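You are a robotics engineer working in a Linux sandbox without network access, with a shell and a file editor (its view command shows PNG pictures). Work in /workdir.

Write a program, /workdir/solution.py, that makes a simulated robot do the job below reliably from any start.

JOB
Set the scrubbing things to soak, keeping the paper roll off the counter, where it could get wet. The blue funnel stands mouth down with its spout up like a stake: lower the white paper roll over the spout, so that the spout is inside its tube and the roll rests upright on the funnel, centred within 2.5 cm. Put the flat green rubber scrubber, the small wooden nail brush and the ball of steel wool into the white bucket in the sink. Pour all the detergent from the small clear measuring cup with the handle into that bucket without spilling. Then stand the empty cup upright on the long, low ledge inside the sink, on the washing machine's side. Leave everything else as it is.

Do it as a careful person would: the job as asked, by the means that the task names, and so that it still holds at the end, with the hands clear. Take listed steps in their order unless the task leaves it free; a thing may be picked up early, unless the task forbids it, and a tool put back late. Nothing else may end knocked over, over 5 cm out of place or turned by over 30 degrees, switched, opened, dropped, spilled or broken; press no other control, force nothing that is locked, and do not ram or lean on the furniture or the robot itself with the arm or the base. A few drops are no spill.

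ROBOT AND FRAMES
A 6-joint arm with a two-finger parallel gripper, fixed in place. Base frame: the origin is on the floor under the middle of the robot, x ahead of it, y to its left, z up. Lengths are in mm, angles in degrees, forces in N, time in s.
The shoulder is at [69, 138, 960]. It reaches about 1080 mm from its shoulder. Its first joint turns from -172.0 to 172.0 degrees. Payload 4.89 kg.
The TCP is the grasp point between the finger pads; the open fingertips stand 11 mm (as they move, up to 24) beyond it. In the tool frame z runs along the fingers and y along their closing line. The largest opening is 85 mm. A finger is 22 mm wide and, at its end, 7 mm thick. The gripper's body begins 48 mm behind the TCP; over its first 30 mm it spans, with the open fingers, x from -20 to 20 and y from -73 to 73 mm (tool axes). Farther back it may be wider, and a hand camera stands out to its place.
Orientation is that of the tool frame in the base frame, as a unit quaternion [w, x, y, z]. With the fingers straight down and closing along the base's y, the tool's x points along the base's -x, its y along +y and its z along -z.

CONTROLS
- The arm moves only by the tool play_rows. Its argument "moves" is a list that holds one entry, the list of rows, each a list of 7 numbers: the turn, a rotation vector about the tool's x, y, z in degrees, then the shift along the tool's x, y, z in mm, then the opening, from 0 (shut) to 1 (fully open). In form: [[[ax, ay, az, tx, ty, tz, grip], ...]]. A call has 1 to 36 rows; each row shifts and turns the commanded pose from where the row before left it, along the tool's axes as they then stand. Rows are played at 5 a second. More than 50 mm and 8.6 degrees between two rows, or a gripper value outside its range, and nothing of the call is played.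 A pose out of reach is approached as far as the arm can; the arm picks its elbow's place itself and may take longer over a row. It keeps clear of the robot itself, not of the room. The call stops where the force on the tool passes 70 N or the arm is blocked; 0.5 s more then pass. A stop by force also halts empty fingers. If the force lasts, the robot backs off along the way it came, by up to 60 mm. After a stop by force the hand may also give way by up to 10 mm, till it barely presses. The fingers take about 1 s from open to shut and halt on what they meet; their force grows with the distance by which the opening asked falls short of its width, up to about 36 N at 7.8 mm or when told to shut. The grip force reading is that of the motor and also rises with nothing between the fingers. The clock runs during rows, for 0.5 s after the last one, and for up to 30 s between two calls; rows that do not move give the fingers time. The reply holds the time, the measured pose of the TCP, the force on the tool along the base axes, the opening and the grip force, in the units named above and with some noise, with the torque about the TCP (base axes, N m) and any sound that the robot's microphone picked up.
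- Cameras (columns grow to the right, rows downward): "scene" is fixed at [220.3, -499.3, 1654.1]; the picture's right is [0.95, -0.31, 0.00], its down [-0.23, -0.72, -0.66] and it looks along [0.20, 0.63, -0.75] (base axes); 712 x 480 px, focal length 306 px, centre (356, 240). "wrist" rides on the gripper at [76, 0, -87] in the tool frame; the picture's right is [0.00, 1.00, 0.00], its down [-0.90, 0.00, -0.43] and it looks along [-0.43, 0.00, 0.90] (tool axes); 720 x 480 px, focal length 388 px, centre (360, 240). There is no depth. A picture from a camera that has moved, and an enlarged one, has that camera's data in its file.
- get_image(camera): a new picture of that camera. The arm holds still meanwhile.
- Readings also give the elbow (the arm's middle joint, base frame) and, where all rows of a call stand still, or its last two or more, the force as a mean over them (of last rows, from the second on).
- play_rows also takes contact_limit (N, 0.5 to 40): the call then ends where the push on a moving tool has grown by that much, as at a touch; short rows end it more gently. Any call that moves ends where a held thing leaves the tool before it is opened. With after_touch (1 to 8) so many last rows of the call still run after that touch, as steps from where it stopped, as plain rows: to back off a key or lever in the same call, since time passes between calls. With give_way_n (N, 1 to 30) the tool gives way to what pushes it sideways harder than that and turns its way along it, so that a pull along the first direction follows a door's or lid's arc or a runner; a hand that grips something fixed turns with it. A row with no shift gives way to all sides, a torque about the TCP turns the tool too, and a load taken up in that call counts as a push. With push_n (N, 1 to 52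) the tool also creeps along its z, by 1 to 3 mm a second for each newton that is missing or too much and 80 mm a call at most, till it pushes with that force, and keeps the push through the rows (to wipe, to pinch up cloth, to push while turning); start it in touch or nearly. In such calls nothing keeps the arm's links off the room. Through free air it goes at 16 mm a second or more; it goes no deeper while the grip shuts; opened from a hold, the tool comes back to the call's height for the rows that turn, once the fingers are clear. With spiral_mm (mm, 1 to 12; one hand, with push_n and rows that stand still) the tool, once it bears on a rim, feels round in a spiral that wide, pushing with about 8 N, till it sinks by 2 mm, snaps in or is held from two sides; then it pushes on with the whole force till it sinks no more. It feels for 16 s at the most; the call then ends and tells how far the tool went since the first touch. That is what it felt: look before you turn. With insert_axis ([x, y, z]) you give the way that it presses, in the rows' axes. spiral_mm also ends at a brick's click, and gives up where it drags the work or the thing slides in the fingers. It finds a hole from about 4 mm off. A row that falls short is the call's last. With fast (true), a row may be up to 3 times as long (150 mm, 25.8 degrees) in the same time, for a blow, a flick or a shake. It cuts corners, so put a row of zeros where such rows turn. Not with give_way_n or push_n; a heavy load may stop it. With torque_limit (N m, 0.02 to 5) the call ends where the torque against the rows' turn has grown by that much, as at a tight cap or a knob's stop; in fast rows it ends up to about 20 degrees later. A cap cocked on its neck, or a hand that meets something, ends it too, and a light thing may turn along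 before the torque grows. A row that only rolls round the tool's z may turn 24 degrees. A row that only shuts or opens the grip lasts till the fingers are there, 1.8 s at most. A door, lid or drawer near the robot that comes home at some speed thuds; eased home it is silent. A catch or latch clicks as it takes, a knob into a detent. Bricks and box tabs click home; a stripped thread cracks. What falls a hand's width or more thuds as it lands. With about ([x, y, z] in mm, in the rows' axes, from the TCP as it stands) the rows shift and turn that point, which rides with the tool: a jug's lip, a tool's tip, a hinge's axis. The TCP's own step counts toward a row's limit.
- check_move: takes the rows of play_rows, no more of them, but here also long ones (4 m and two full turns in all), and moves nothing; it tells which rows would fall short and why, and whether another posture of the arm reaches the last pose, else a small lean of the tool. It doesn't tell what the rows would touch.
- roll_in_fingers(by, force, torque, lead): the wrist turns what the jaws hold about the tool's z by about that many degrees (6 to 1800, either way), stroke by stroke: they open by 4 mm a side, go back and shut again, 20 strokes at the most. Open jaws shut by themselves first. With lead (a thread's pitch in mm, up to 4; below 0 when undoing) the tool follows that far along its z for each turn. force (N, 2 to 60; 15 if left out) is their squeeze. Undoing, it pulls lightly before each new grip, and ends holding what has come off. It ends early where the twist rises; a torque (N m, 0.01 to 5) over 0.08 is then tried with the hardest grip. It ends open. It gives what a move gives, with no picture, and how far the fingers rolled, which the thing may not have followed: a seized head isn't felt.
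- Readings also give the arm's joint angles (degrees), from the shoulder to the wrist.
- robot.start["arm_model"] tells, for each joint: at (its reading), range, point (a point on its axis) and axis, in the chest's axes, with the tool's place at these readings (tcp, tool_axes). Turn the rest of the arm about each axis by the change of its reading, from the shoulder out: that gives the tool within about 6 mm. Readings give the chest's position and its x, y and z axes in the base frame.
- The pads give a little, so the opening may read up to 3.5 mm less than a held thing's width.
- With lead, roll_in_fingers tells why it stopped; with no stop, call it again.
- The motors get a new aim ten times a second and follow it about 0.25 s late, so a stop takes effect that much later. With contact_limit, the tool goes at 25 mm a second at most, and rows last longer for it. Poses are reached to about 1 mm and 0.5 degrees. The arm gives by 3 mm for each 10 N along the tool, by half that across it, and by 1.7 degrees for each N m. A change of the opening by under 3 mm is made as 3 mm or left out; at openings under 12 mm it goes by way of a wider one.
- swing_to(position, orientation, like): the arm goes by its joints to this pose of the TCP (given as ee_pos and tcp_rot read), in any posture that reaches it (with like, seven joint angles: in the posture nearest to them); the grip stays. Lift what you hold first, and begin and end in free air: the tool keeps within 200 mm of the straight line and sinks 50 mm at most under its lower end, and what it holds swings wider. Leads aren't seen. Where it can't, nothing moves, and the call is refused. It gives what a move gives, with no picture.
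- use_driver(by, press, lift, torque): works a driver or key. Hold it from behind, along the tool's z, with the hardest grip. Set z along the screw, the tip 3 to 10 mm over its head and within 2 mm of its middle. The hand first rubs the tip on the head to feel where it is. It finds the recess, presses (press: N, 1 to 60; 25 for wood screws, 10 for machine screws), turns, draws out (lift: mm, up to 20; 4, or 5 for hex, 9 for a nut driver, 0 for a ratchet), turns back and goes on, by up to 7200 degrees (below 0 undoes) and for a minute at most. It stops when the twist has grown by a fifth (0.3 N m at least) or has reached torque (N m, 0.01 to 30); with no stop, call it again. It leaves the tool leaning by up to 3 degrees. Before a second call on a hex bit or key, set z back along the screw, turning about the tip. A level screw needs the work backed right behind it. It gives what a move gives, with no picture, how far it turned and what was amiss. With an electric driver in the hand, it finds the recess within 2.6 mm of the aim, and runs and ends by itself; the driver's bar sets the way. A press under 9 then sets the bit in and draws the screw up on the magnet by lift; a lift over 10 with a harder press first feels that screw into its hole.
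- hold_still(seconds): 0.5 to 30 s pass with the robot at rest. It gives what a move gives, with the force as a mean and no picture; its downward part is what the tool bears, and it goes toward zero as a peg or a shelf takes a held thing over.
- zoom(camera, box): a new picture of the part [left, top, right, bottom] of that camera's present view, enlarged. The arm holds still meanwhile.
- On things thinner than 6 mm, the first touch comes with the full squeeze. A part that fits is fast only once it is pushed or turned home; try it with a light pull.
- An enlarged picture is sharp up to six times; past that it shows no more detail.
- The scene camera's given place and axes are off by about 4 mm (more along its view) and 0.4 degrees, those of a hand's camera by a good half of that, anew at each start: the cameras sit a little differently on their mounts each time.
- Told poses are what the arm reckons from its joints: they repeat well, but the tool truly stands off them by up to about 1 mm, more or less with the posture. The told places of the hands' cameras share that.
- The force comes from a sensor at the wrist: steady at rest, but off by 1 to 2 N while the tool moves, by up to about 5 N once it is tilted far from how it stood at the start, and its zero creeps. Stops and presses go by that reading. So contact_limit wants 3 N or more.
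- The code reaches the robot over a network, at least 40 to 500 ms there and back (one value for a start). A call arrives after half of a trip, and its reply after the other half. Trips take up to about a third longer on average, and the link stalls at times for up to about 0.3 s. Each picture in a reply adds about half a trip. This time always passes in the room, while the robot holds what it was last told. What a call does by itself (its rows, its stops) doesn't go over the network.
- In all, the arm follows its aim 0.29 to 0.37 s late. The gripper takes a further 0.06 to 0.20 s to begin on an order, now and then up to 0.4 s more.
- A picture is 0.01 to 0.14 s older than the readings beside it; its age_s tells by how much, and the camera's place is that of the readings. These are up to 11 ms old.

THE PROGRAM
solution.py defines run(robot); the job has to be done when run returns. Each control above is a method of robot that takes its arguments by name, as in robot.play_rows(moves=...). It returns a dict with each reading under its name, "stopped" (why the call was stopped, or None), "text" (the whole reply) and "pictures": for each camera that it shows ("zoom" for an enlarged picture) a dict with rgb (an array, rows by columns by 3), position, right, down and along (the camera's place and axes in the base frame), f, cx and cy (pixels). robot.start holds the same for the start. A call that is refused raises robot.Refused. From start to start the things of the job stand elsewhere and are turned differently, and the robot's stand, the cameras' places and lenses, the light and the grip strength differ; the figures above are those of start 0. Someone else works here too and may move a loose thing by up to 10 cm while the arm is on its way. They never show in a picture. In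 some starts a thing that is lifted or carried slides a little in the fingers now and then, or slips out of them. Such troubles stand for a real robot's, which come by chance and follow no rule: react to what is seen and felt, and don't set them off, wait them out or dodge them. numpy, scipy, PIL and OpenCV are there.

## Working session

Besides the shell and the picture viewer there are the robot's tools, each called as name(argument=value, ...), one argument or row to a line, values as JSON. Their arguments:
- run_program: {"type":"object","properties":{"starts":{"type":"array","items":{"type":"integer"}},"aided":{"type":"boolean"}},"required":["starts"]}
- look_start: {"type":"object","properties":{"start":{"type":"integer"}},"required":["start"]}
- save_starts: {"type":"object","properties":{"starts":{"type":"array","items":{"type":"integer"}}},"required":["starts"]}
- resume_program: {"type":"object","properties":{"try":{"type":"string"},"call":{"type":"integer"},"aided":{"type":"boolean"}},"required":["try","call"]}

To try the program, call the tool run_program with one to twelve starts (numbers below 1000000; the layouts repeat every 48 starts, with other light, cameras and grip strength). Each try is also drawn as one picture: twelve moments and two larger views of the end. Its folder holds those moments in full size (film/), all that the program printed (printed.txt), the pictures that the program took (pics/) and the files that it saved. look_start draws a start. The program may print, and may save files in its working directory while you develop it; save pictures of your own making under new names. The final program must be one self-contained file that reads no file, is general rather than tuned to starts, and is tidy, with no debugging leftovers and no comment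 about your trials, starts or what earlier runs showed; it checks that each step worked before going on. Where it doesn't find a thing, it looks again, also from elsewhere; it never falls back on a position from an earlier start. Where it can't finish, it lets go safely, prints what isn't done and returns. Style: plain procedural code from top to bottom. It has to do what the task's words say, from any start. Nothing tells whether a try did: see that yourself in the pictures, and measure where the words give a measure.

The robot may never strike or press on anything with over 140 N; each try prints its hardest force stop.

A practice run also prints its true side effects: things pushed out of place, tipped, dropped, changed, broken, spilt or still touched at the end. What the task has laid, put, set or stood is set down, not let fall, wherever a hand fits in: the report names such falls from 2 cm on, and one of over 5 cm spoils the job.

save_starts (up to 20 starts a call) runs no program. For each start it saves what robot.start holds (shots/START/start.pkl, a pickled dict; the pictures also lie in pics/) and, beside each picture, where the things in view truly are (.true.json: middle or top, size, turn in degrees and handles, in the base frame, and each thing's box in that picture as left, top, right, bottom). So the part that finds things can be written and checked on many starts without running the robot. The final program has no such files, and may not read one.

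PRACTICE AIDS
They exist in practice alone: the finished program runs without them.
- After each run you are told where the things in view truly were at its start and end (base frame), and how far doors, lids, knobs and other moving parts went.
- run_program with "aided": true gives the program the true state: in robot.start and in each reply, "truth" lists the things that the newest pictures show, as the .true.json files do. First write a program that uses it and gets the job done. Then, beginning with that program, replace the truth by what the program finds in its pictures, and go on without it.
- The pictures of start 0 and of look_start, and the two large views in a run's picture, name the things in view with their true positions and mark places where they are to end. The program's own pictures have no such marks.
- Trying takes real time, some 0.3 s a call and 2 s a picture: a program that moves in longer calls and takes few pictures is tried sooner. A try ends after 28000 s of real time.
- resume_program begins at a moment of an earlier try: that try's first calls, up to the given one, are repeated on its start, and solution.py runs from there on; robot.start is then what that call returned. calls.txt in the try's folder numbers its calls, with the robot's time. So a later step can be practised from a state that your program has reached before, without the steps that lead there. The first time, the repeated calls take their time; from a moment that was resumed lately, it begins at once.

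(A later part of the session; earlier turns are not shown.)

run_program(
  starts=[9,60,0,33,21,69,72,81],
  aided=true,
)

```text
start 9: the program ran to its end; ended at 557 s after 235 calls; force stops 0; side effects: none; picture: runs/047_start9/film.png
truly, at the start (base frame, mm): kitchen roll middle [47.0, -682.0, 1029.0], turned -50.0 degrees; funnel middle [189.0, -865.0, 976.0], turned -44.0 degrees; silicone scrubber middle [834.0, -559.0, 935.0], turned -135.0 degrees; bucket middle [504.0, -532.0, 751.0], turned -129.0 degrees; nail brush middle [590.0, -121.0, 931.0], turned 46.0 degrees; steel scourer middle [642.0, -191.0, 931.0], turned -58.0 degrees; measuring cup middle [853.0, -442.0, 957.0], turned -88.0 degrees; sink ledge top [277.0, -713.0, 828.0], turned -135.0 degrees
truly, at the end (base frame, mm): kitchen roll middle [183.0, -864.0, 1085.0], turned 76.0 degrees; funnel middle [190.0, -873.0, 976.0], turned -44.0 degrees; silicone scrubber middle [540.0, -442.0, 633.0], turned -25.0 degrees; bucket middle [505.0, -531.0, 751.0], turned -129.0 degrees; nail brush middle [561.0, -459.0, 656.0], turned 47.0 degrees; steel scourer middle [456.0, -509.0, 643.0], turned -149.0 degrees; measuring cup middle [282.0, -707.0, 871.0], turned 81.0 degrees; sink ledge top [277.0, -713.0, 828.0], turned -135.0 degrees; swivel spout middle [638.0, -655.0, 1019.0], turned to 35.5 degrees (shut -35.0, open 60.0); bucket handle middle [419.0, -637.0, 886.0], turned to -0.0 degrees (shut 0.0, open 164.0); night light middle [809.0, -271.0, 1216.0], turned -45.0 degrees; cold tap handle middle [673.0, -708.0, 969.0], turned to 0.0 degrees (shut 0.0, open 80.0); hand soap pump middle [381.0, -826.0, 976.0], slid to -0.0 (shut 0.0, open 9.0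)
truly, parts that move: hand soap pump slides from 0 (shut) to 9 (open) mm: -0 at the start, -0 to -0 on the way, -0 at the end; swivel spout turns from -35 (shut) to 60 (open) degrees: 35.5 at the start, 35.5 to 35.5 on the way, 35.5 at the end; cold tap handle turns from 0 (shut) to 80 (open) degrees: 0 at the start, 0 to 0 on the way, 0 at the end; bucket handle turns from 0 (shut) to 164 (open) degrees: -0 at the start, -0 to -0 on the way, -0 at the end; hot tap handle turns from 0 (shut) to 80 (open) degrees: 0 at the start, 0 to 0 on the way, 0 at the end; castile soap pump slides from 0 (shut) to 9 (open) mm: -0 at the start, -0 to -0 on the way, -0 at the end; soil level dial turns from 0 (shut) to 114 (open) degrees: 76 at the start, 76 to 76 on the way, 76 at the end; wash temperature dial turns from 0 (shut) to 114 (open) degrees: 76 at the start, 76 to 76 on the way, 76 at the end
  . trace 0.79 [-9 -7 -1] 3.0
  . trace 0.78 [ 0 -3  0] 0.19
  . held 0.61 [ 0 -5 -1  1 -1 -1] 1.0
  .    true tilt 1 errs [1 1 0] [ 1 -1 -1] lean 35
  . held 0.64 [10 -1 -4  1  0 -4] 3.0
  .    true tilt 3 errs [-8  0  1] [-2  0 -2] lean 35
  . roll touch 9.0 0.0 0.0
  . trace 0.77 [ 7 -4  0] 4.0
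  . roll off [ 7 -3 55] 4.0
  .    true tilt 4 errs [-1  1 -1] lean 35
  . trace 0.8 [ 1 -1  0] 4.0
trouble: a move was cut short: the arm did not get there
  . trace 0.88 [-2 -2  0] 0.74
  . SLID scrubber [ 9 10 -2] 27 26.0
  . scrubber touch -5.0 limit 18
  . scrubber in bucket 0.93 [ -5   5 -17]
  . brush touch -3.0 limit 24
  . brush in bucket 0.92 [ -5   1 -23]
  . wool touch -3.0 limit 12
  . wool in bucket 0.57 [ -1  -1 -22]
trouble: the hand cannot be set on the cup
trouble: the hand cannot be set on the cup
  . turned -55.0 135.0 80.0 -0.5 4.0
  . would fall short: row 2 (row 2: joint 3 at its end (1 is at the shoulder); short by 1.0 mm and 3.0 degrees; another posture of the arm reaches the last pose)
  . MOVED cup [215 601 957] [185 580 957]
  . cup grip -0.26 40.0
  . cup left 0.0
  . cup touch -3.0 limit 30
  . MOVED cup [ 34 328 866] [  0   9 871]
  . cup stands 0.74 0.75 0.74

start 60: the program ran to its end; ended at 415 s after 169 calls; force stops 0; side effects: none; picture: runs/047_start60/film.png
truly, at the start (base frame, mm): kitchen roll middle [248.0, -726.0, 1029.0], turned 22.0 degrees; funnel middle [416.0, -836.0, 976.0], turned 60.0 degrees; silicone scrubber middle [904.0, -417.0, 935.0], turned -135.0 degrees; bucket middle [605.0, -389.0, 751.0], turned -129.0 degrees; nail brush middle [683.0, 26.0, 931.0], turned 117.0 degrees; steel scourer middle [801.0, -115.0, 931.0], turned -153.0 degrees; measuring cup middle [883.0, -254.0, 957.0], turned 46.0 degrees; sink ledge top [348.0, -571.0, 828.0], turned -135.0 degrees
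truly, at the end (base frame, mm): kitchen roll middle [405.0, -846.0, 1085.0], turned 29.0 degrees; funnel middle [410.0, -840.0, 976.0], turned 59.0 degrees; silicone scrubber middle [555.0, -381.0, 633.0], turned 112.0 degrees; bucket middle [605.0, -389.0, 751.0], turned -129.0 degrees; nail brush middle [638.0, -304.0, 644.0], turned 95.0 degrees; steel scourer middle [582.0, -394.0, 657.0], turned -9.0 degrees; measuring cup middle [355.0, -569.0, 871.0], turned 180.0 degrees; sink ledge top [348.0, -571.0, 828.0], turned -135.0 degrees; swivel spout middle [709.0, -514.0, 1019.0], turned to 35.5 degrees (shut -35.0, open 60.0); bucket handle middle [519.0, -495.0, 886.0], turned to -0.0 degrees (shut 0.0, open 164.0); night light middle [880.0, -130.0, 1216.0], turned -45.0 degrees; cold tap handle middle [744.0, -567.0, 969.0], turned to 0.0 degrees (shut 0.0, open 80.0); hand soap pump middle [483.0, -684.0, 976.0], slid to -0.0 (shut 0.0, open 9.0)
truly, parts that move: hand soap pump slides from 0 (shut) to 9 (open) mm: -0 at the start, -0 to -0 on the way, -0 at the end; castile soap pump slides from 0 (shut) to 9 (open) mm: -0 at the start, -0 to -0 on the way, -0 at the end; swivel spout turns from -35 (shut) to 60 (open) degrees: 35.5 at the start, 35.5 to 35.5 on the way, 35.5 at the end; cold tap handle turns from 0 (shut) to 80 (open) degrees: 0 at the start, 0 to 0 on the way, 0 at the end; bucket handle turns from 0 (shut) to 164 (open) degrees: -0 at the start, -0 to -0 on the way, -0 at the end; hot tap handle turns from 0 (shut) to 80 (open) degrees: 0 at the start, 0 to 0 on the way, 0 at the end; soil level dial turns from 0 (shut) to 114 (open) degrees: 76 at the start, 76 to 76 on the way, 76 at the end; wash temperature dial turns from 0 (shut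) to 114 (open) degrees: 76 at the start, 76 to 76 on the way, 76 at the end
  . trace 0.75 [-4  0  1] 0.85
  . trace 0.77 [ 2  2 -1] 0.26
  . held 0.54 [ 8 17 -4  5 -1 -5] 5.0
  .    true tilt 3 errs [ 0 -3  3] [ 6  5 -2] lean 45
  . held 0.53 [-2 -5  0 -2  0  0] 2.0
  .    true tilt 2 errs [ 4  4 -2] [ 2  1 -2] lean 44
  . roll touch 6.0 0.0 0.0
  . trace 0.52 [10 -2 -1] 6.0
  . roll off [ 0  0 55] 5.0
  .    true tilt 5 errs [ 1  4 -1] lean 45
  . trace 0.79 [-2 -5  2] 5.0
  . trace 0.78 [0 0 0] 1.0
  . roll off [-2 -5 56] 1.0
  .    true tilt 1 errs [0 3 0] lean 35
  . MOVED scrubber [284 504 935] [283 473 934]
  . SLID scrubber [ -3 -11  -1] 8 7.0
  . scrubber touch -4.0 limit 16
  . scrubber in bucket 0.93 [-4 -3 -6]
  . MOVED brush [-185  662  931] [-155  631  931]
  . SLID brush [3 0 3] 81 24.0
  . brush touch -13.0 limit 26
  . brush in bucket 0.57 [-8 -1  1]
  . SLID wool [ 2  0 -8] 4 4.0
  . wool touch 0.23 limit 18
  . wool in bucket 0.56 [ -1  -2 -21]
  . cup grip 0.0 40.0
  . cup left 0.0
  . cup touch -2.0 limit 30
  . MOVED cup [ 53 350 865] [  3   9 871]
  . cup stands 0.79 0.79 0.76

start 0: the program ran to its end; ended at 374 s after 155 calls; force stops 0; side effects: none; picture: runs/047_start0/film.png
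truly, at the start (base frame, mm): kitchen roll middle [451.0, -331.0, 1029.0], turned 13.0 degrees; funnel middle [608.0, -354.0, 976.0], turned -3.0 degrees; silicone scrubber middle [885.0, 294.0, 935.0], turned -90.0 degrees; bucket middle [653.0, 108.0, 751.0], turned -84.0 degrees; nail brush middle [430.0, 361.0, 931.0], turned -171.0 degrees; steel scourer middle [572.0, 378.0, 931.0], turned 60.0 degrees; measuring cup middle [707.0, 420.0, 957.0], turned -13.0 degrees; sink ledge top [600.0, -208.0, 828.0], turned -90.0 degrees
truly, at the end (base frame, mm): kitchen roll middle [599.0, -353.0, 1086.0], turned 14.0 degrees; funnel middle [608.0, -350.0, 976.0], turned -3.0 degrees; silicone scrubber middle [611.0, 78.0, 633.0], turned 158.0 degrees; bucket middle [653.0, 108.0, 751.0], turned -84.0 degrees; nail brush middle [597.0, 189.0, 643.0], turned 55.0 degrees; steel scourer middle [659.0, 158.0, 643.0], turned 139.0 degrees; measuring cup middle [601.0, -199.0, 871.0], turned 27.0 degrees; sink ledge top [600.0, -208.0, 828.0], turned -90.0 degrees; swivel spout middle [814.0, 87.0, 1019.0], turned to 35.5 degrees (shut -35.0, open 60.0); bucket handle middle [667.0, -27.0, 886.0], turned to -0.0 degrees (shut 0.0, open 164.0); cold tap handle middle [877.0, 75.0, 969.0], turned to 0.0 degrees (shut 0.0, open 80.0); hand soap pump middle [775.0, -186.0, 976.0], slid to -0.0 (shut 0.0, open 9.0)
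truly, parts that move: hand soap pump slides from 0 (shut) to 9 (open) mm: -0 at the start, -0 to -0 on the way, -0 at the end; castile soap pump slides from 0 (shut) to 9 (open) mm: -0 at the start, -0 to -0 on the way, -0 at the end; swivel spout turns from -35 (shut) to 60 (open) degrees: 35.5 at the start, 35.5 to 35.5 on the way, 35.5 at the end; cold tap handle turns from 0 (shut) to 80 (open) degrees: 0 at the start, 0 to 0 on the way, 0 at the end; hot tap handle turns from 0 (shut) to 80 (open) degrees: 0 at the start, 0 to 0 on the way, 0 at the end; bucket handle turns from 0 (shut) to 164 (open) degrees: -0 at the start, -0 to -0 on the way, -0 at the end; soil level dial turns from 0 (shut) to 114 (open) degrees: 76 at the start, 76 to 76 on the way, 76 at the end; wash temperature dial turns from 0 (shut) to 114 (open) degrees: 76 at the start, 76 to 76 on the way, 76 at the end
  . trace 0.66 [-6 -4  1] 2.0
  . trace 0.65 [ 0 -1 -1] 0.23
  . held 0.5 [-1  0  0 -1  2  0] 0.54
  .    true tilt 0 errs [-1 -1  1] [-2  0  1] lean 0
  . held 0.55 [ 0  1  0 -1  3  0] 2.0
  .    true tilt 2 errs [ 0 -2  0] [-1  0  0] lean 2
  . roll touch 8.0 0.0 0.0
  . trace 0.78 [-1  2  2] 1.0
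  . roll off [-1  3 57] 1.0
  .    true tilt 1 errs [0 1 0] lean 1
  . SLID scrubber [ -3 -10  -2] 7 7.0
  . scrubber touch -0.51 limit 24
  . scrubber in bucket 0.94 [-3 -5 -9]
  . brush touch -5.0 limit 20
  . brush in bucket 0.91 [ 5 -1 -8]
  . wool touch -0.88 limit 30
  . wool in bucket 0.51 [ 1  0 -9]
  . turned -87.0 167.0 80.0 -0.5 0.5
  . MOVED cup [106 629 957] [109 616 957]
  . cup grip -0.0 60.0
  . cup left 0.0
  . cup touch -3.0 limit 30
  . MOVED cup [ 49 351 867] [  2  10 871]
  . cup stands 0.71 0.71 0.3

start 33: the program ran to its end; ended at 363 s after 143 calls; force stops 0; side effects: none; picture: runs/047_start33/film.png
truly, at the start (base frame, mm): kitchen roll middle [568.0, 11.0, 1029.0], turned 73.0 degrees; funnel middle [818.0, 233.0, 976.0], turned -84.0 degrees; silicone scrubber middle [452.0, 798.0, 935.0], turned -45.0 degrees; bucket middle [422.0, 501.0, 751.0], turned -39.0 degrees; nail brush middle [43.0, 541.0, 931.0], turned 116.0 degrees; steel scourer middle [96.0, 650.0, 931.0], turned 150.0 degrees; measuring cup middle [379.0, 871.0, 957.0], turned -145.0 degrees; sink ledge top [607.0, 242.0, 828.0], turned -45.0 degrees; night light middle [165.0, 774.0, 1216.0], turned 45.0 degrees
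truly, at the end (base frame, mm): kitchen roll middle [819.0, 244.0, 1086.0], turned 71.0 degrees; funnel middle [820.0, 229.0, 976.0], turned -84.0 degrees; silicone scrubber middle [412.0, 452.0, 633.0], turned -158.0 degrees; bucket middle [422.0, 501.0, 751.0], turned -39.0 degrees; nail brush middle [336.0, 524.0, 643.0], turned 102.0 degrees; steel scourer middle [429.0, 477.0, 657.0], turned -76.0 degrees; measuring cup middle [601.0, 251.0, 871.0], turned 94.0 degrees; sink ledge top [607.0, 242.0, 828.0], turned -45.0 degrees; swivel spout middle [549.0, 603.0, 1019.0], turned to 35.5 degrees (shut -35.0, open 60.0); bucket handle middle [528.0, 415.0, 886.0], turned to -0.0 degrees (shut 0.0, open 164.0); night light middle [165.0, 774.0, 1216.0], turned 45.0 degrees; cold tap handle middle [602.0, 638.0, 969.0], turned to 0.0 degrees (shut 0.0, open 80.0); hand soap pump middle [717.0, 379.0, 976.0], slid to -0.0 (shut 0.0, open 9.0)
truly, parts that move: hand soap pump slides from 0 (shut) to 9 (open) mm: -0 at the start, -0 to -0 on the way, -0 at the end; castile soap pump slides from 0 (shut) to 9 (open) mm: -0 at the start, -0 to -0 on the way, -0 at the end; swivel spout turns from -35 (shut) to 60 (open) degrees: 35.5 at the start, 35.5 to 35.5 on the way, 35.5 at the end; cold tap handle turns from 0 (shut) to 80 (open) degrees: 0 at the start, 0 to 0 on the way, 0 at the end; hot tap handle turns from 0 (shut) to 80 (open) degrees: 0 at the start, 0 to 0 on the way, 0 at the end; bucket handle turns from 0 (shut) to 164 (open) degrees: -0 at the start, -0 to -0 on the way, -0 at the end; soil level dial turns from 0 (shut) to 114 (open) degrees: 76 at the start, 76 to 76 on the way, 76 at the end; wash temperature dial turns from 0 (shut) to 114 (open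) degrees: 76 at the start, 76 to 76 on the way, 76 at the end
  . trace 0.66 [  0 -22   4] 6.0
  . trace 0.69 [ 0 -2 -1] 0.05
  . held 0.56 [-5 -3 -1  0 -1 -1] 1.0
  .    true tilt 0 errs [0 1 2] [-2 -1  1] lean 24
  . held 0.56 [-2 -5 -2  2  0 -3] 3.0
  .    true tilt 2 errs [1 2 2] [ 1 -1  0] lean 24
  . roll touch 9.0 0.0 0.0
  . trace 0.75 [-2 -7  2] 3.0
  . roll off [-3 -6 57] 3.0
  .    true tilt 2 errs [0 0 0] lean 24
  . SLID scrubber [ -3 -10  -1] 7 7.0
  . scrubber touch -4.0 limit 18
  . scrubber in bucket 0.94 [-3  0 -6]
  . brush touch -6.0 limit 28
  . brush in bucket 0.92 [ 1 -4 -7]
  . SLID wool [ 6  1 -6] 0 0.33
  . wool touch 1.0 limit 16
  . wool in bucket 0.5 [  2   1 -19]
  . cup grip -0.26 40.0
  . cup left 0.0
  . cup touch -4.0 limit 30
  . MOVED cup [ 53 351 867] [  1   9 871]
  . cup stands 0.68 0.65 0.68

start 21: the program ran to its end; ended at 507 s after 209 calls; force stops 0; side effects: none; picture: runs/047_start21/film.png
truly, at the start (base frame, mm): kitchen roll middle [613.0, 89.0, 1029.0], turned 128.0 degrees; funnel middle [893.0, 379.0, 976.0], turned 104.0 degrees; silicone scrubber middle [417.0, 834.0, 935.0], turned -45.0 degrees; bucket middle [405.0, 518.0, 751.0], turned -39.0 degrees; nail brush middle [68.0, 599.0, 931.0], turned 98.0 degrees; steel scourer middle [193.0, 761.0, 931.0], turned -34.0 degrees; measuring cup middle [317.0, 919.0, 957.0], turned 13.0 degrees; sink ledge top [571.0, 277.0, 828.0], turned -45.0 degrees
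truly, at the end (base frame, mm): kitchen roll middle [895.0, 370.0, 1085.0], turned 134.0 degrees; funnel middle [893.0, 377.0, 976.0], turned 104.0 degrees; silicone scrubber middle [442.0, 486.0, 633.0], turned -131.0 degrees; bucket middle [405.0, 518.0, 751.0], turned -39.0 degrees; nail brush middle [307.0, 533.0, 643.0], turned 102.0 degrees; steel scourer middle [372.0, 563.0, 643.0], turned -141.0 degrees; measuring cup middle [566.0, 286.0, 871.0], turned 90.0 degrees; sink ledge top [571.0, 277.0, 828.0], turned -45.0 degrees; swivel spout middle [514.0, 638.0, 1019.0], turned to 35.5 degrees (shut -35.0, open 60.0); bucket handle middle [511.0, 432.0, 886.0], turned to -0.0 degrees (shut 0.0, open 164.0); cold tap handle middle [566.0, 673.0, 969.0], turned to 0.0 degrees (shut 0.0, open 80.0)
truly, parts that move: hand soap pump slides from 0 (shut) to 9 (open) mm: -0 at the start, -0 to -0 on the way, -0 at the end; castile soap pump slides from 0 (shut) to 9 (open) mm: -0 at the start, -0 to -0 on the way, -0 at the end; swivel spout turns from -35 (shut) to 60 (open) degrees: 35.5 at the start, 35.5 to 35.5 on the way, 35.5 at the end; cold tap handle turns from 0 (shut) to 80 (open) degrees: 0 at the start, 0 to 0 on the way, 0 at the end; hot tap handle turns from 0 (shut) to 80 (open) degrees: 0 at the start, 0 to 0 on the way, 0 at the end; bucket handle turns from 0 (shut) to 164 (open) degrees: -0 at the start, -0 to -0 on the way, -0 at the end; soil level dial turns from 0 (shut) to 114 (open) degrees: 76 at the start, 76 to 76 on the way, 76 at the end; wash temperature dial turns from 0 (shut) to 114 (open) degrees: 76 at the start, 76 to 76 on the way, 76 at the end
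  . trace 0.86 [-6  0  1] 2.0
  . trace 0.75 [ 2 -1  1] 0.49
  . held 0.51 [ 2 12 -3  1 -3 -4] 4.0
  .    true tilt 2 errs [ 0 -2  3] [2 3 0] lean 45
  . held 0.47 [0 1 0 0 1 0] 0.99
  .    true tilt 3 errs [2 3 0] [ 3  3 -1] lean 45
  . miss 69.0
  . roll touch 5.0 0.0 11.0
  . trace 0.75 [  0 -14   2] 5.0
  . roll off [-1 -2 57] 5.0
  .    true tilt 5 errs [ 2 -1  1] lean 45
  . trace 0.73 [1 0 0] 4.0
trouble: a move was cut short: the arm did not get there
  . trace 0.85 [-1  1  1] 1.0
trouble: the hand cannot be set on the scrubber
  . SLID scrubber [-2  8 -1] 8 8.0
  . scrubber touch -3.0 limit 22
  . scrubber in bucket 0.95 [ 1  4 -7]
  . brush touch -4.0 limit 20
  . brush in bucket 0.93 [ 5  0 -9]
  . SLID wool [-5  0 -7] 11 11.0
  . wool touch -2.0 limit 30
  . wool in bucket 0.61 [ 0  1 -8]
  . turned -73.0 153.0 98.0 -0.87 3.0
  . cup grip -0.0 40.0
  . cup left 0.0
  . cup touch -4.0 limit 30
  . cup stands 0.65 0.64 0.67

start 69: the program ran to its end; ended at 414 s after 162 calls; force stops 0; side effects: none; picture: runs/047_start69/film.png
truly, at the start (base frame, mm): kitchen roll middle [613.0, 88.0, 1029.0], turned 128.0 degrees; funnel middle [893.0, 379.0, 976.0], turned 104.0 degrees; silicone scrubber middle [417.0, 834.0, 935.0], turned -45.0 degrees; bucket middle [405.0, 518.0, 751.0], turned -39.0 degrees; nail brush middle [69.0, 599.0, 931.0], turned 97.0 degrees; steel scourer middle [194.0, 761.0, 931.0], turned -35.0 degrees; measuring cup middle [317.0, 919.0, 957.0], turned 13.0 degrees; sink ledge top [571.0, 277.0, 828.0], turned -45.0 degrees
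truly, at the end (base frame, mm): kitchen roll middle [901.0, 368.0, 1085.0], turned 133.0 degrees; funnel middle [900.0, 373.0, 976.0], turned 104.0 degrees; silicone scrubber middle [395.0, 466.0, 633.0], turned -157.0 degrees; bucket middle [405.0, 518.0, 751.0], turned -39.0 degrees; nail brush middle [315.0, 540.0, 643.0], turned -78.0 degrees; steel scourer middle [387.0, 548.0, 643.0], turned -135.0 degrees; measuring cup middle [567.0, 282.0, 871.0], turned 90.0 degrees; sink ledge top [571.0, 277.0, 828.0], turned -45.0 degrees; swivel spout middle [514.0, 638.0, 1019.0], turned to 35.5 degrees (shut -35.0, open 60.0); bucket handle middle [511.0, 432.0, 886.0], turned to -0.0 degrees (shut 0.0, open 164.0); cold tap handle middle [567.0, 673.0, 969.0], turned to 0.0 degrees (shut 0.0, open 80.0)
truly, parts that move: hand soap pump slides from 0 (shut) to 9 (open) mm: -0 at the start, -0 to -0 on the way, -0 at the end; castile soap pump slides from 0 (shut) to 9 (open) mm: -0 at the start, -0 to -0 on the way, -0 at the end; swivel spout turns from -35 (shut) to 60 (open) degrees: 35.5 at the start, 35.5 to 35.5 on the way, 35.5 at the end; cold tap handle turns from 0 (shut) to 80 (open) degrees: 0 at the start, 0 to 0 on the way, 0 at the end; bucket handle turns from 0 (shut) to 164 (open) degrees: -0 at the start, -0 to -0 on the way, -0 at the end; hot tap handle turns from 0 (shut) to 80 (open) degrees: 0 at the start, 0 to 0 on the way, 0 at the end; wash temperature dial turns from 0 (shut) to 114 (open) degrees: 76 at the start, 76 to 76 on the way, 76 at the end; soil level dial turns from 0 (shut) to 114 (open) degrees: 76 at the start, 76 to 76 on the way, 76 at the end
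  . trace 0.82 [ 2 -6  1] 1.0
  . trace 0.76 [ 0  0 -2] 0.25
  . held 0.57 [-3 -4 -1 -4 -2 -1] 0.15
  .    true tilt 0 errs [0 2 0] [-3 -1 -1] lean 45
  . held 0.57 [ 2 -3 -1 -2 -1 -1] 2.0
  .    true tilt 2 errs [0 2 0] [ 0  0 -1] lean 45
  . roll touch 6.0 0.0 0.0
  . trace 0.73 [ 1 -8  0] 2.0
  . roll off [ 1 -8 55] 2.0
  .    true tilt 2 errs [ 0  0 -1] lean 45
  . SLID scrubber [ -2 -10  -1] 7 7.0
  . scrubber touch -0.21 limit 24
  . scrubber in bucket 0.93 [-4 -5 -9]
  . brush touch -2.0 limit 30
  . brush in bucket 0.92 [  1  -1 -11]
  . wool touch -1.0 limit 26
  . wool in bucket 0.58 [ 2  1 -9]
  . turned -74.0 154.0 99.0 -0.87 4.0
  . cup grip -0.0 40.0
  . cup left 0.0
  . cup touch -3.0 limit 30
  . cup stands 0.72 0.7 0.72

start 72: the program ran to its end; ended at 377 s after 142 calls; force stops 0; side effects: none; picture: runs/047_start72/film.png
truly, at the start (base frame, mm): kitchen roll middle [113.0, -628.0, 1029.0], turned -56.0 degrees; funnel middle [235.0, -768.0, 976.0], turned -34.0 degrees; silicone scrubber middle [834.0, -417.0, 935.0], turned -135.0 degrees; bucket middle [535.0, -387.0, 751.0], turned -129.0 degrees; nail brush middle [535.0, -22.0, 931.0], turned -131.0 degrees; steel scourer middle [747.0, -129.0, 931.0], turned -111.0 degrees; measuring cup middle [889.0, -305.0, 957.0], turned -33.0 degrees; sink ledge top [277.0, -571.0, 828.0], turned -135.0 degrees; swivel spout middle [638.0, -514.0, 1019.0], turned to 35.5 degrees (shut -35.0, open 60.0); bucket handle middle [450.0, -494.0, 886.0], turned to -0.0 degrees (shut 0.0, open 164.0); hand soap pump middle [414.0, -682.0, 976.0], slid to -0.0 (shut 0.0, open 9.0)
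truly, at the end (base frame, mm): kitchen roll middle [224.0, -763.0, 1085.0], turned 112.0 degrees; funnel middle [231.0, -774.0, 976.0], turned -35.0 degrees; silicone scrubber middle [510.0, -357.0, 633.0], turned 111.0 degrees; bucket middle [535.0, -387.0, 751.0], turned -129.0 degrees; nail brush middle [572.0, -304.0, 650.0], turned -179.0 degrees; steel scourer middle [518.0, -414.0, 643.0], turned -138.0 degrees; measuring cup middle [286.0, -564.0, 871.0], turned -176.0 degrees; sink ledge top [277.0, -571.0, 828.0], turned -135.0 degrees; swivel spout middle [638.0, -514.0, 1019.0], turned to 35.5 degrees (shut -35.0, open 60.0); bucket handle middle [450.0, -494.0, 886.0], turned to -0.0 degrees (shut 0.0, open 164.0); night light middle [809.0, -130.0, 1216.0], turned -45.0 degrees; cold tap handle middle [673.0, -567.0, 969.0], turned to 0.0 degrees (shut 0.0, open 80.0); hand soap pump middle [414.0, -682.0, 976.0], slid to -0.0 (shut 0.0, open 9.0); outlet test button middle [817.0, -120.0, 1168.0], slid to -0.0 (shut 0.0, open 2.0)
truly, parts that move: swivel spout turns from -35 (shut) to 60 (open) degrees: 35.5 at the start, 35.5 to 35.5 on the way, 35.5 at the end; bucket handle turns from 0 (shut) to 164 (open) degrees: -0 at the start, -0 to -0 on the way, -0 at the end; hand soap pump slides from 0 (shut) to 9 (open) mm: -0 at the start, -0 to -0 on the way, -0 at the end; castile soap pump slides from 0 (shut) to 9 (open) mm: -0 at the start, -0 to -0 on the way, -0 at the end; cold tap handle turns from 0 (shut) to 80 (open) degrees: 0 at the start, 0 to 0 on the way, 0 at the end; hot tap handle turns from 0 (shut) to 80 (open) degrees: 0 at the start, 0 to 0 on the way, 0 at the end; outlet test button slides from 0 (shut) to 2 (open) mm: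 -0 at the start, -0 to -0 on the way, -0 at the end; soil level dial turns from 0 (shut) to 114 (open) degrees: 76 at the start, 76 to 76 on the way, 76 at the end
  . trace 0.71 [-7 -8  1] 3.0
  . trace 0.71 [ 2  1 -1] 0.28
  . held 0.51 [-1 -5  0 -1  0  0] 1.0
  .    true tilt 1 errs [ 0  1 -1] [-1 -1 -1] lean 24
  . held 0.55 [-6 -4 -1 -1 -1 -1] 3.0
  .    true tilt 3 errs [ 0  2 -1] [-3 -1 -1] lean 24
  . roll touch 6.0 0.0 0.0
  . trace 0.79 [-4 -9  1] 2.0
  . roll off [-4 -8 56] 2.0
  .    true tilt 3 errs [-2 -1 -1] lean 24
  . SLID scrubber [  0 -10  -2] 7 7.0
  . scrubber touch -4.0 limit 16
  . scrubber in bucket 0.94 [ 0 -3 -6]
  . brush touch -0.99 limit 24
  . brush in bucket 0.89 [  1   2 -12]
  . SLID wool [ 3  0 -8] 32 32.0
  . wool touch -0.86 limit 18
  . wool in bucket 0.62 [ -3  -6 -21]
  . cup grip -0.26 40.0
  . cup left 0.0
  . cup touch -3.0 limit 30
  . MOVED cup [ 53 350 866] [  2  11 871]
  . cup stands 0.74 0.74 0.74

start 81: the program ran to its end; ended at 434 s after 175 calls; force stops 0; side effects: none; picture: runs/047_start81/film.png
truly, at the start (base frame, mm): kitchen roll middle [568.0, 11.0, 1029.0], turned 73.0 degrees; funnel middle [818.0, 233.0, 976.0], turned -84.0 degrees; silicone scrubber middle [453.0, 798.0, 935.0], turned -45.0 degrees; bucket middle [422.0, 501.0, 751.0], turned -39.0 degrees; nail brush middle [43.0, 541.0, 931.0], turned 116.0 degrees; steel scourer middle [96.0, 650.0, 931.0], turned 150.0 degrees; measuring cup middle [379.0, 871.0, 957.0], turned -146.0 degrees; sink ledge top [607.0, 242.0, 828.0], turned -45.0 degrees
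truly, at the end (base frame, mm): kitchen roll middle [823.0, 242.0, 1085.0], turned 67.0 degrees; funnel middle [823.0, 229.0, 976.0], turned -84.0 degrees; silicone scrubber middle [414.0, 457.0, 633.0], turned -158.0 degrees; bucket middle [422.0, 501.0, 751.0], turned -39.0 degrees; nail brush middle [336.0, 529.0, 643.0], turned 100.0 degrees; steel scourer middle [431.0, 476.0, 657.0], turned -66.0 degrees; measuring cup middle [599.0, 247.0, 871.0], turned -4.0 degrees; sink ledge top [607.0, 242.0, 828.0], turned -45.0 degrees; swivel spout middle [549.0, 602.0, 1019.0], turned to 35.5 degrees (shut -35.0, open 60.0); bucket handle middle [528.0, 415.0, 886.0], turned to -0.0 degrees (shut 0.0, open 164.0); night light middle [165.0, 774.0, 1216.0], turned 45.0 degrees; cold tap handle middle [602.0, 638.0, 969.0], turned to 0.0 degrees (shut 0.0, open 80.0); hand soap pump middle [717.0, 379.0, 976.0], slid to -0.0 (shut 0.0, open 9.0)
truly, parts that move: hand soap pump slides from 0 (shut) to 9 (open) mm: -0 at the start, -0 to -0 on the way, -0 at the end; castile soap pump slides from 0 (shut) to 9 (open) mm: -0 at the start, -0 to -0 on the way, -0 at the end; swivel spout turns from -35 (shut) to 60 (open) degrees: 35.5 at the start, 35.5 to 35.5 on the way, 35.5 at the end; cold tap handle turns from 0 (shut) to 80 (open) degrees: 0 at the start, 0 to 0 on the way, 0 at the end; hot tap handle turns from 0 (shut) to 80 (open) degrees: 0 at the start, 0 to 0 on the way, 0 at the end; bucket handle turns from 0 (shut) to 164 (open) degrees: -0 at the start, -0 to -0 on the way, -0 at the end; soil level dial turns from 0 (shut) to 114 (open) degrees: 76 at the start, 76 to 76 on the way, 76 at the end; wash temperature dial turns from 0 (shut) to 114 (open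) degrees: 76 at the start, 76 to 76 on the way, 76 at the end
  . trace 0.79 [  0 -12   1] 3.0
  . trace 0.77 [ 0  0 -1] 0.2
  . held 0.65 [ 0 -5 -2  0 -1 -2] 1.0
  .    true tilt 0 errs [-1  1  1] [-2 -3 -1] lean 24
  . held 0.63 [ 2 -6 -2  0 -1 -2] 3.0
  .    true tilt 2 errs [-1  0  1] [ 0 -3 -1] lean 24
  . roll touch 8.0 0.0 0.0
  . trace 0.77 [-1 -5  1] 2.0
  . roll off [ 0 -6 56] 2.0
  .    true tilt 2 errs [-1 -2  0] lean 24
  . SLID scrubber [-2 -8 -1] 7 7.0
  . scrubber touch -4.0 limit 18
  . scrubber in bucket 0.94 [ 2 -2 -5]
  . brush touch -4.0 limit 28
  . brush in bucket 0.92 [ 5  0 -9]
  . SLID wool [ 6 -1 -7] 5 5.0
  . wool touch -1.0 limit 20
  . wool in bucket 0.52 [  3  -5 -20]
  . turned -90.0 170.0 125.0 -0.26 8.0
  . MOVED cup [282 610 957] [285 579 957]
  . turned -53.0 133.0 80.0 -0.71 0.0
  . cup grip -0.26 40.0
  . cup left 0.0
  . cup touch -2.0 limit 30
  . MOVED cup [ 53 354 865] [ -2  12 871]
  . cup stands 0.71 0.71 0.71
```

```bash
cd /workdir && ls src dev runs | head -100 && wc -l src/*.py solution.py
```

```text
dev:
avg.py
base.py
calib.py
calib2.py
calls.py
dry.py
ed.py
held.py
mk.sh
mont.py
off.py
pics.py
t1.py
t10.py
t11.py
t12.py
t13.py
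t14.py
t15.py
t16.py
t17.py
t18.py
t19.py
t2.py
t20.py
t21.py
t22.py
t23.py
t24.py
t25.py
t26.py
t27.py
t28.py
t29.py
t3.py
t30.py
t30b.py
t31.py
t32.py
t33.py
t34.py
t35.py
t4.py
t5.py
t6.py
t7.py
t8.py
t9.py
tab.py
views.py
vis.py
x_aided.py
x_cup.py
x_probe.py
x_roll.py
x_survey.py
x_t.py

runs:
002_start1
004_start0
005_start0
006_start0
007_start0
008_start0
009_start22
009_start9
010_start11
010_start15
010_start17
010_start20
010_start3
010_start31
010_start32
010_start33
010_start34
010_start4
011_start17
012_start17
013_start0
014_start0
014_start7
015_start7
016_start7
017_start7
018_start0
019_start6
019_start7
019_start8
020_start12
020_start14
020_start2
020_start3
020_start4
020_start5
020_start6
020_start8
021_start1
021_start20
    27 src/05_log.py
    98 src/10_head.py
    83 src/20_arm.py
   108 src/30_room.py
   203 src/40_move.py
   230 src/50_see.py
   279 src/60_find.py
   250 src/70_handle.py
   305 src/80_steps.py
  1583 solution.py
  3166 total
```

```bash
cd /workdir && cat src/70_handle.py
```

```text
# ---------------------------------------------------------------- taking and setting down

HEMMED_IN = 9.0                            # the cost of a grasp from which the brush is drawn out first
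HAND_MARKS = [(0, 0, 0), CAMERA_BALL[:3]]  # two points by which poses of the hand are compared


def body_balls(name):
    """Small balls on the surface of a thing, in its own frame."""
    balls = [np.c_[outline(half_x - 2, half_y - 2, radius - 2, z, 12)[0], np.full(12, 2.0)]
             for half_x, half_y, radius, bottom, top in SLABS[name]
             for z in np.linspace(bottom + 2, top - 2, int((top - bottom) / 50) + 2)]
    return np.vstack(balls)


def load_for(name, grip):
    """The balls of a thing in the frame of a tool that holds it at `grip`."""
    balls = body_balls(name)
    return np.c_[moved(inverse(grip), balls[:, :3]), balls[:, 3]]


def rate(ways, opening, load=None, without=(), bias=0.0, least=0.0, enough=40):
    """The cost of each way; infinite where it is blocked, or where enough better ones are known."""
    bias, cost = bias + np.zeros(len(ways)), np.full(len(ways), np.inf)
    for pose in S.failed:                                    # what went wrong once is not tried first again
        bias += 4 * np.maximum(1 - norm(moved(ways[:, -1], HAND_MARKS) - moved(pose, HAND_MARKS)).max(1) / 80, 0)
    usable = np.flatnonzero(unbroken(ways, LEEWAY))
    gap, crowded = crowding(ways[usable, -1], opening, load, without)
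    usable = usable[gap >= least][np.argsort((crowded + bias[usable])[gap >= least])]
    for first in range(0, len(usable), 60):
        part = usable[first:first + 60]
        gap, crowded = crowding(ways[part], opening, load, without)
        cost[part] = np.where(gap.min(1) >= least, crowded.max(1) + bias[part], np.inf)
        if np.isfinite(cost).sum() >= enough:
            break
    return cost


def cheapest(cost, count):
    return [i for i in np.argsort(cost)[:count] if np.isfinite(cost[i])]


def go_to_best(ways, cost, pace=BRISK):
    """Travel to the beginning of the best way that can be got to, and return its index."""
    for i in cheapest(cost, 12):
        with suppress(NoWay):
            travel(ways[i], pace)
            S.chosen.append(ways[i, -1])
            return i
    raise NoWay("no clear way")


def tip_corners(opening):
    return np.stack(grid((-11, 11), np.outer((-1, 1), (opening / 2, opening / 2 + 7)).ravel(), [tip_reach(opening)]), 1)


def lowest_tip(poses, opening):
    """The lowest corner of the fingertips."""
    points = moved(poses, tip_corners(opening))
    return points[np.arange(len(poses)), points[..., 2].argmin(1)]


def roll_grips():
    """Pinches of the roll's wall with one finger in the tube, in the roll's frame."""
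    lean, side = grid((0, 12, 24, 35, 45, 55, -12, -24, -35, -45), (1, -1))
    turns, slant, depth = hand(90, lean), np.radians(abs(lean)) + 1e-6, 28 - 0.27 * abs(lean)
    behind, ahead = depth * np.tan(slant), np.minimum(22 * np.cos(slant), depth / np.tan(slant))
    inner = np.sqrt(TUBE_RADIUS ** 2 - (behind + ahead) ** 2 / 4)
    corner = lowest_tip(turns, 39.0)
    middle = corner[:, 0] + np.sign(corner[:, 0] - moved(turns, [[0, 0, tip_reach(39.0)]])[:, 0, 0]) * (behind - ahead) / 2
    grips = shift(-middle, side * (ROLL_RADIUS + inner) / 2, ROLL_HEIGHT - depth - corner[:, 2]) @ turns
    return SimpleNamespace(grips=grips, opening=ROLL_RADIUS + inner - 11, bias=(lean / 22) ** 2 + 4 * (lean < 0),
                           spins=np.arange(0, 360, 15), widths=(22, 46))


def flat_grips(name):
    """Grips across a low thing with the fingertips just above what it lies on."""
    half_x, half_y = SLABS[name][0][:2]
    ends = (0, -0.4 * half_x, 0.4 * half_x) if name == "brush" else (0,)
    lean, sway, along, across, play = grid(np.arange(-48, 49, 12), (0, -15, 15, -28, 28) if name == "brush" else (0,), ends,
                                           (0, -4, 4, -8, 8), (12, 24))
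    opening, turns = np.minimum(2 * half_y + play, OPEN), hand(90, lean, sway)
    pads = moved(turns, [[0, 0, tip_reach(2 * half_y) - 10]])[:, 0]
    low = np.minimum(lowest_tip(turns, SQUEEZED[name])[:, 2], lowest_tip(turns, min(2 * half_y + 24, OPEN))[:, 2])
    grips = shift(along - pads[:, 0], across - pads[:, 1], 2.5 - low) @ turns
    bias = (lean / 30) ** 2 + (sway / 12) ** 2 + abs(along) / 12 + abs(across) / 6
    return SimpleNamespace(grips=grips, opening=opening, bias=bias, spins=np.arange(0, 360, 15 if name == "wool" else 180),
                           widths=(0.6 * SQUEEZED[name], 2 * half_y + 10))


def cup_width(closing):
    """The width of the cup's mouth along directions in its own frame."""
    return 2 * CUP_MOUTH[1] + 2 * (CUP_MOUTH[0] - CUP_MOUTH[1]) * abs(closing[..., 0])


def cup_grips():
    """Grips across the upper part of the cup, best on its flat sides, with the camera above."""
    lean, depth, yaw = grid(np.arange(0, 71, 10), (20, 34), np.arange(0, 360, 15))
    turns = hand(yaw, -lean)
    pads = moved(turns, [[0, 0, 8]])[:, 0]
    grips = shift(-pads + np.c_[0 * depth, 0 * depth, CUP_HEIGHT - depth]) @ turns
    bias = ((lean - 40) / 30) ** 2 + 0.5 * (depth < 30) + 3 * abs(turns[:, 0, 1]) + 4 * (abs(turns[:, 0, 1]) > 0.3)
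    return SimpleNamespace(grips=grips, opening=np.minimum(cup_width(turns[:, :3, 1]) + 17, OPEN), bias=bias,
                           spins=np.zeros(1), widths=(30, 78))


def plan_grasp(name, choice, later=None):
    """Ways onto a thing, their costs, and the grip and opening of each. `later` gives the cost
    of what is to be done with a grip."""
    poses = (S.things[name] @ turn(Z, choice.spins) @ choice.grips[:, None]).reshape(-1, 4, 4)
    index = np.repeat(np.arange(len(choice.grips)), len(choice.spins))
    ways, cost = ways_in(poses, -poses[:, :3, 2], 70), np.full(len(poses), np.inf)
    bias = (choice.bias.reshape(len(choice.grips), -1) + 0 * choice.spins).ravel()
    for opening in np.unique(choice.opening.round()):
        part = choice.opening.round()[index] == opening
        cost[part] = rate(ways[part], opening, None, ("roll",) * (name == "roll"), bias[part], -0.5, 100)
    if later is not None:
        first, total = cost.reshape(len(choice.grips), -1).min(1), np.full(len(choice.grips), np.inf)
        for i in cheapest(first, 40):
            if first[i] < np.min(first + total) - 1:
                total[i] = later(choice.grips[i])
        cost += total[index]
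    return ways, cost, choice.grips[index], choice.opening[index]


def draw_out(name):
    """Press the shut fingertips on a thing that is too hemmed in to grip, and draw it into the open."""
    pose, (half_x, half_y, radius, _, top) = S.things[name], SLABS[name][0]
    moves = 60 * (pose @ turn(Z, [40, -40, 140, -140]))[:, :3, 0]          # mostly lengthwise, or it would roll over
    rim = moved(pose, outline(half_x, half_y, radius, top)[0])
    room = [room_distance((rim + move * [[[0.5]], [[1]]]).reshape(-1, 3), (name,)).mean() for move in moves]
    move = moves[np.argmax(room * could_rest(place(pose) + moves))]
    yaw, lean = grid(np.arange(0, 360, 15), np.arange(-30, 31, 10))
    turns = hand(yaw, lean)
    poses = shift(place(pose) + (top + 4) * Z - moved(turns, [[0, 0, tip_reach(0)]])[:, 0]) @ turns
    ways = shift([70 * Z, 35 * Z, 0 * Z, move, move + 70 * Z]) @ poses[:, None]
    way = ways[go_to_best(ways, rate(ways, 0.0, None, (name,), (lean / 20) ** 2, 2))]
    set_opening(0)
    glide(shift(15 * Z) @ way[2])
    if feel(shift(-15 * Z) @ way[2], step=2.0):
        play(between(S.pose, shift(move) @ S.pose, np.arange(1, 21) / 20), push_n=5)
    glide(shift(70 * Z) @ S.pose)


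def reach_for(name, choice, later=None):
    """Bring the hand before a thing until a look from there shows it in place, and put the
    open fingers round it. Returns the grip."""
    for _ in range(6):
        ways, cost, grips, openings = plan_grasp(name, choice, later)
        if name == "brush" and cost.min() > HEMMED_IN:
            draw_out(name)
            find(name)
            continue
        i = go_to_best(ways, cost)
        aimed, cam = S.things[name], snap()
        others_moved = notice_changes(cam, name)
        if not notice(cam, name):
            find(name)
            continue
        change = S.things[name] @ inverse(aimed)
        way = change @ ways[i]
        in_place = norm(place(way[-1] - ways[i, -1])) < 5 and abs(heading(change[:3, 0])) < 7
        if in_place and not others_moved and unbroken(way, LEEWAY / 2):
            break
    else:
        raise Trouble("the hand cannot be set on the %s" % name)
    set_opening(openings[i])
    glide(way[1], GENTLE)
    if feel(way[-1]) and norm(place(S.pose) - place(way[-1])) > 5:
        raise Trouble("the fingers met something on their way to the %s" % name)
    return grips[i]


def grasp(name, choice, later=None):
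    """Shut the fingers on a thing. Returns the grip."""
    grip = reach_for(name, choice, later)
    if not choice.widths[0] < set_opening(0) < choice.widths[1]:
        raise Trouble("the %s is not between the fingers" % name)
    return grip


def take(name, choice, later=None):
    """Grip a thing and lift it."""
    grip = grasp(name, choice, later)
    if name in SCRUBBING:                                    # the shutting fingers have centred it
        grip = shift(0, -moved(grip, [[0, 0, tip_reach(SQUEEZED[name]) - 10]])[0, 1], 0) @ grip
    S.held, S.grip, S.load, S.taken_at = name, grip, load_for(name, grip), S.pose
    del S.things[name]
    back_off(100 if name == "roll" else 60, GENTLE)


def let_go():
    """Open the fingers just clear of the held thing, and note where it is."""
    name, S.held, S.load = S.held, None, None
    S.things[name] = S.pose @ inverse(S.grip)
    if name == "roll":                                       # the fingers steady it while it springs back
        set_opening(ROLL_WALL)
    set_opening(2 * SLABS[name][0][1] + 9 if name == "wool" else S.width + (10 if name == "roll" else 13))


def set_down(way):
    """Go down a way, and on as far as the arm has room, until the held thing touches.
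    Returns the height of its lowest point."""
    direction = (place(way[-1]) - place(way[0])) / norm(place(way[-1]) - place(way[0]))
    beyond = shift(np.arange(0, 31, 2)[:, None] * direction) @ way[-1]
    centres, radii, _ = robot_balls(beyond, S.width, None)
    gaps = room_distance(centres.reshape(-1, 3)).reshape(len(beyond), -1) - radii
    roomy = np.cumprod(gaps[1:, radii > 40].min(1) > 3)
    glide(shift(-50 * direction) @ way[-1])
    if not feel(beyond[roomy.sum()], step=2.0) and roomy.all():
        raise Trouble("the %s found nothing to rest on" % S.held)
    log(S.held, "touch", S.pose[2, 3] - way[-1, 2, 3], "limit", 2 * roomy.sum())
    return moved(S.pose, S.load[:, :3])[:, 2].min()


def put_back():
    """Set the held thing down where it was taken from."""
    way = ways_in(S.taken_at[None], Z, 100 if S.held == "roll" else 60)[0]
    travel(way, CAREFUL)
    set_down(way)
    let_go()
    glide(S.pose @ shift(0, 0, -70), GENTLE)


def roll_has_slid():
    """See how the roll hangs in the fingers. True if that differs from what was known."""
    expected = S.pose @ inverse(S.grip)
    pose, share = trace_roll(snap(), expected @ shift(-5 * Z), (10, 7, 14, 15, 10), True)
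    log("held", share, moved(inverse(expected) @ pose, [0 * Z, ROLL_HEIGHT * Z]).ravel() - [0, 0, 0, 0, 0, 230], tilt(pose))
    log_truth("roll", expected, pose)
    if share < TRACED_HELD or norm(place(inverse(expected) @ pose) / [12, 12, 7]) < 1:
        return False
    S.grip = inverse(pose) @ S.pose
    S.load = load_for("roll", S.grip)
    return True


def go_over(name, plan, pace):
    """Carry the held thing to the beginning of its best way onto or into another, and return that way."""
    for _ in range(6):
        ways, cost = plan()
        detour = norm(moved(ways[:, 0] - S.pose, HAND_MARKS)).max(1)
        way = ways[go_to_best(ways, cost + np.minimum(detour / 100, 0.7), pace)]
        if has_moved(name):
            if S.held in SCRUBBING:
                find(name)
        elif not (S.held == "roll" and roll_has_slid()):
            return way
    raise Trouble("the %s cannot be brought over the %s" % (S.held, name))
```

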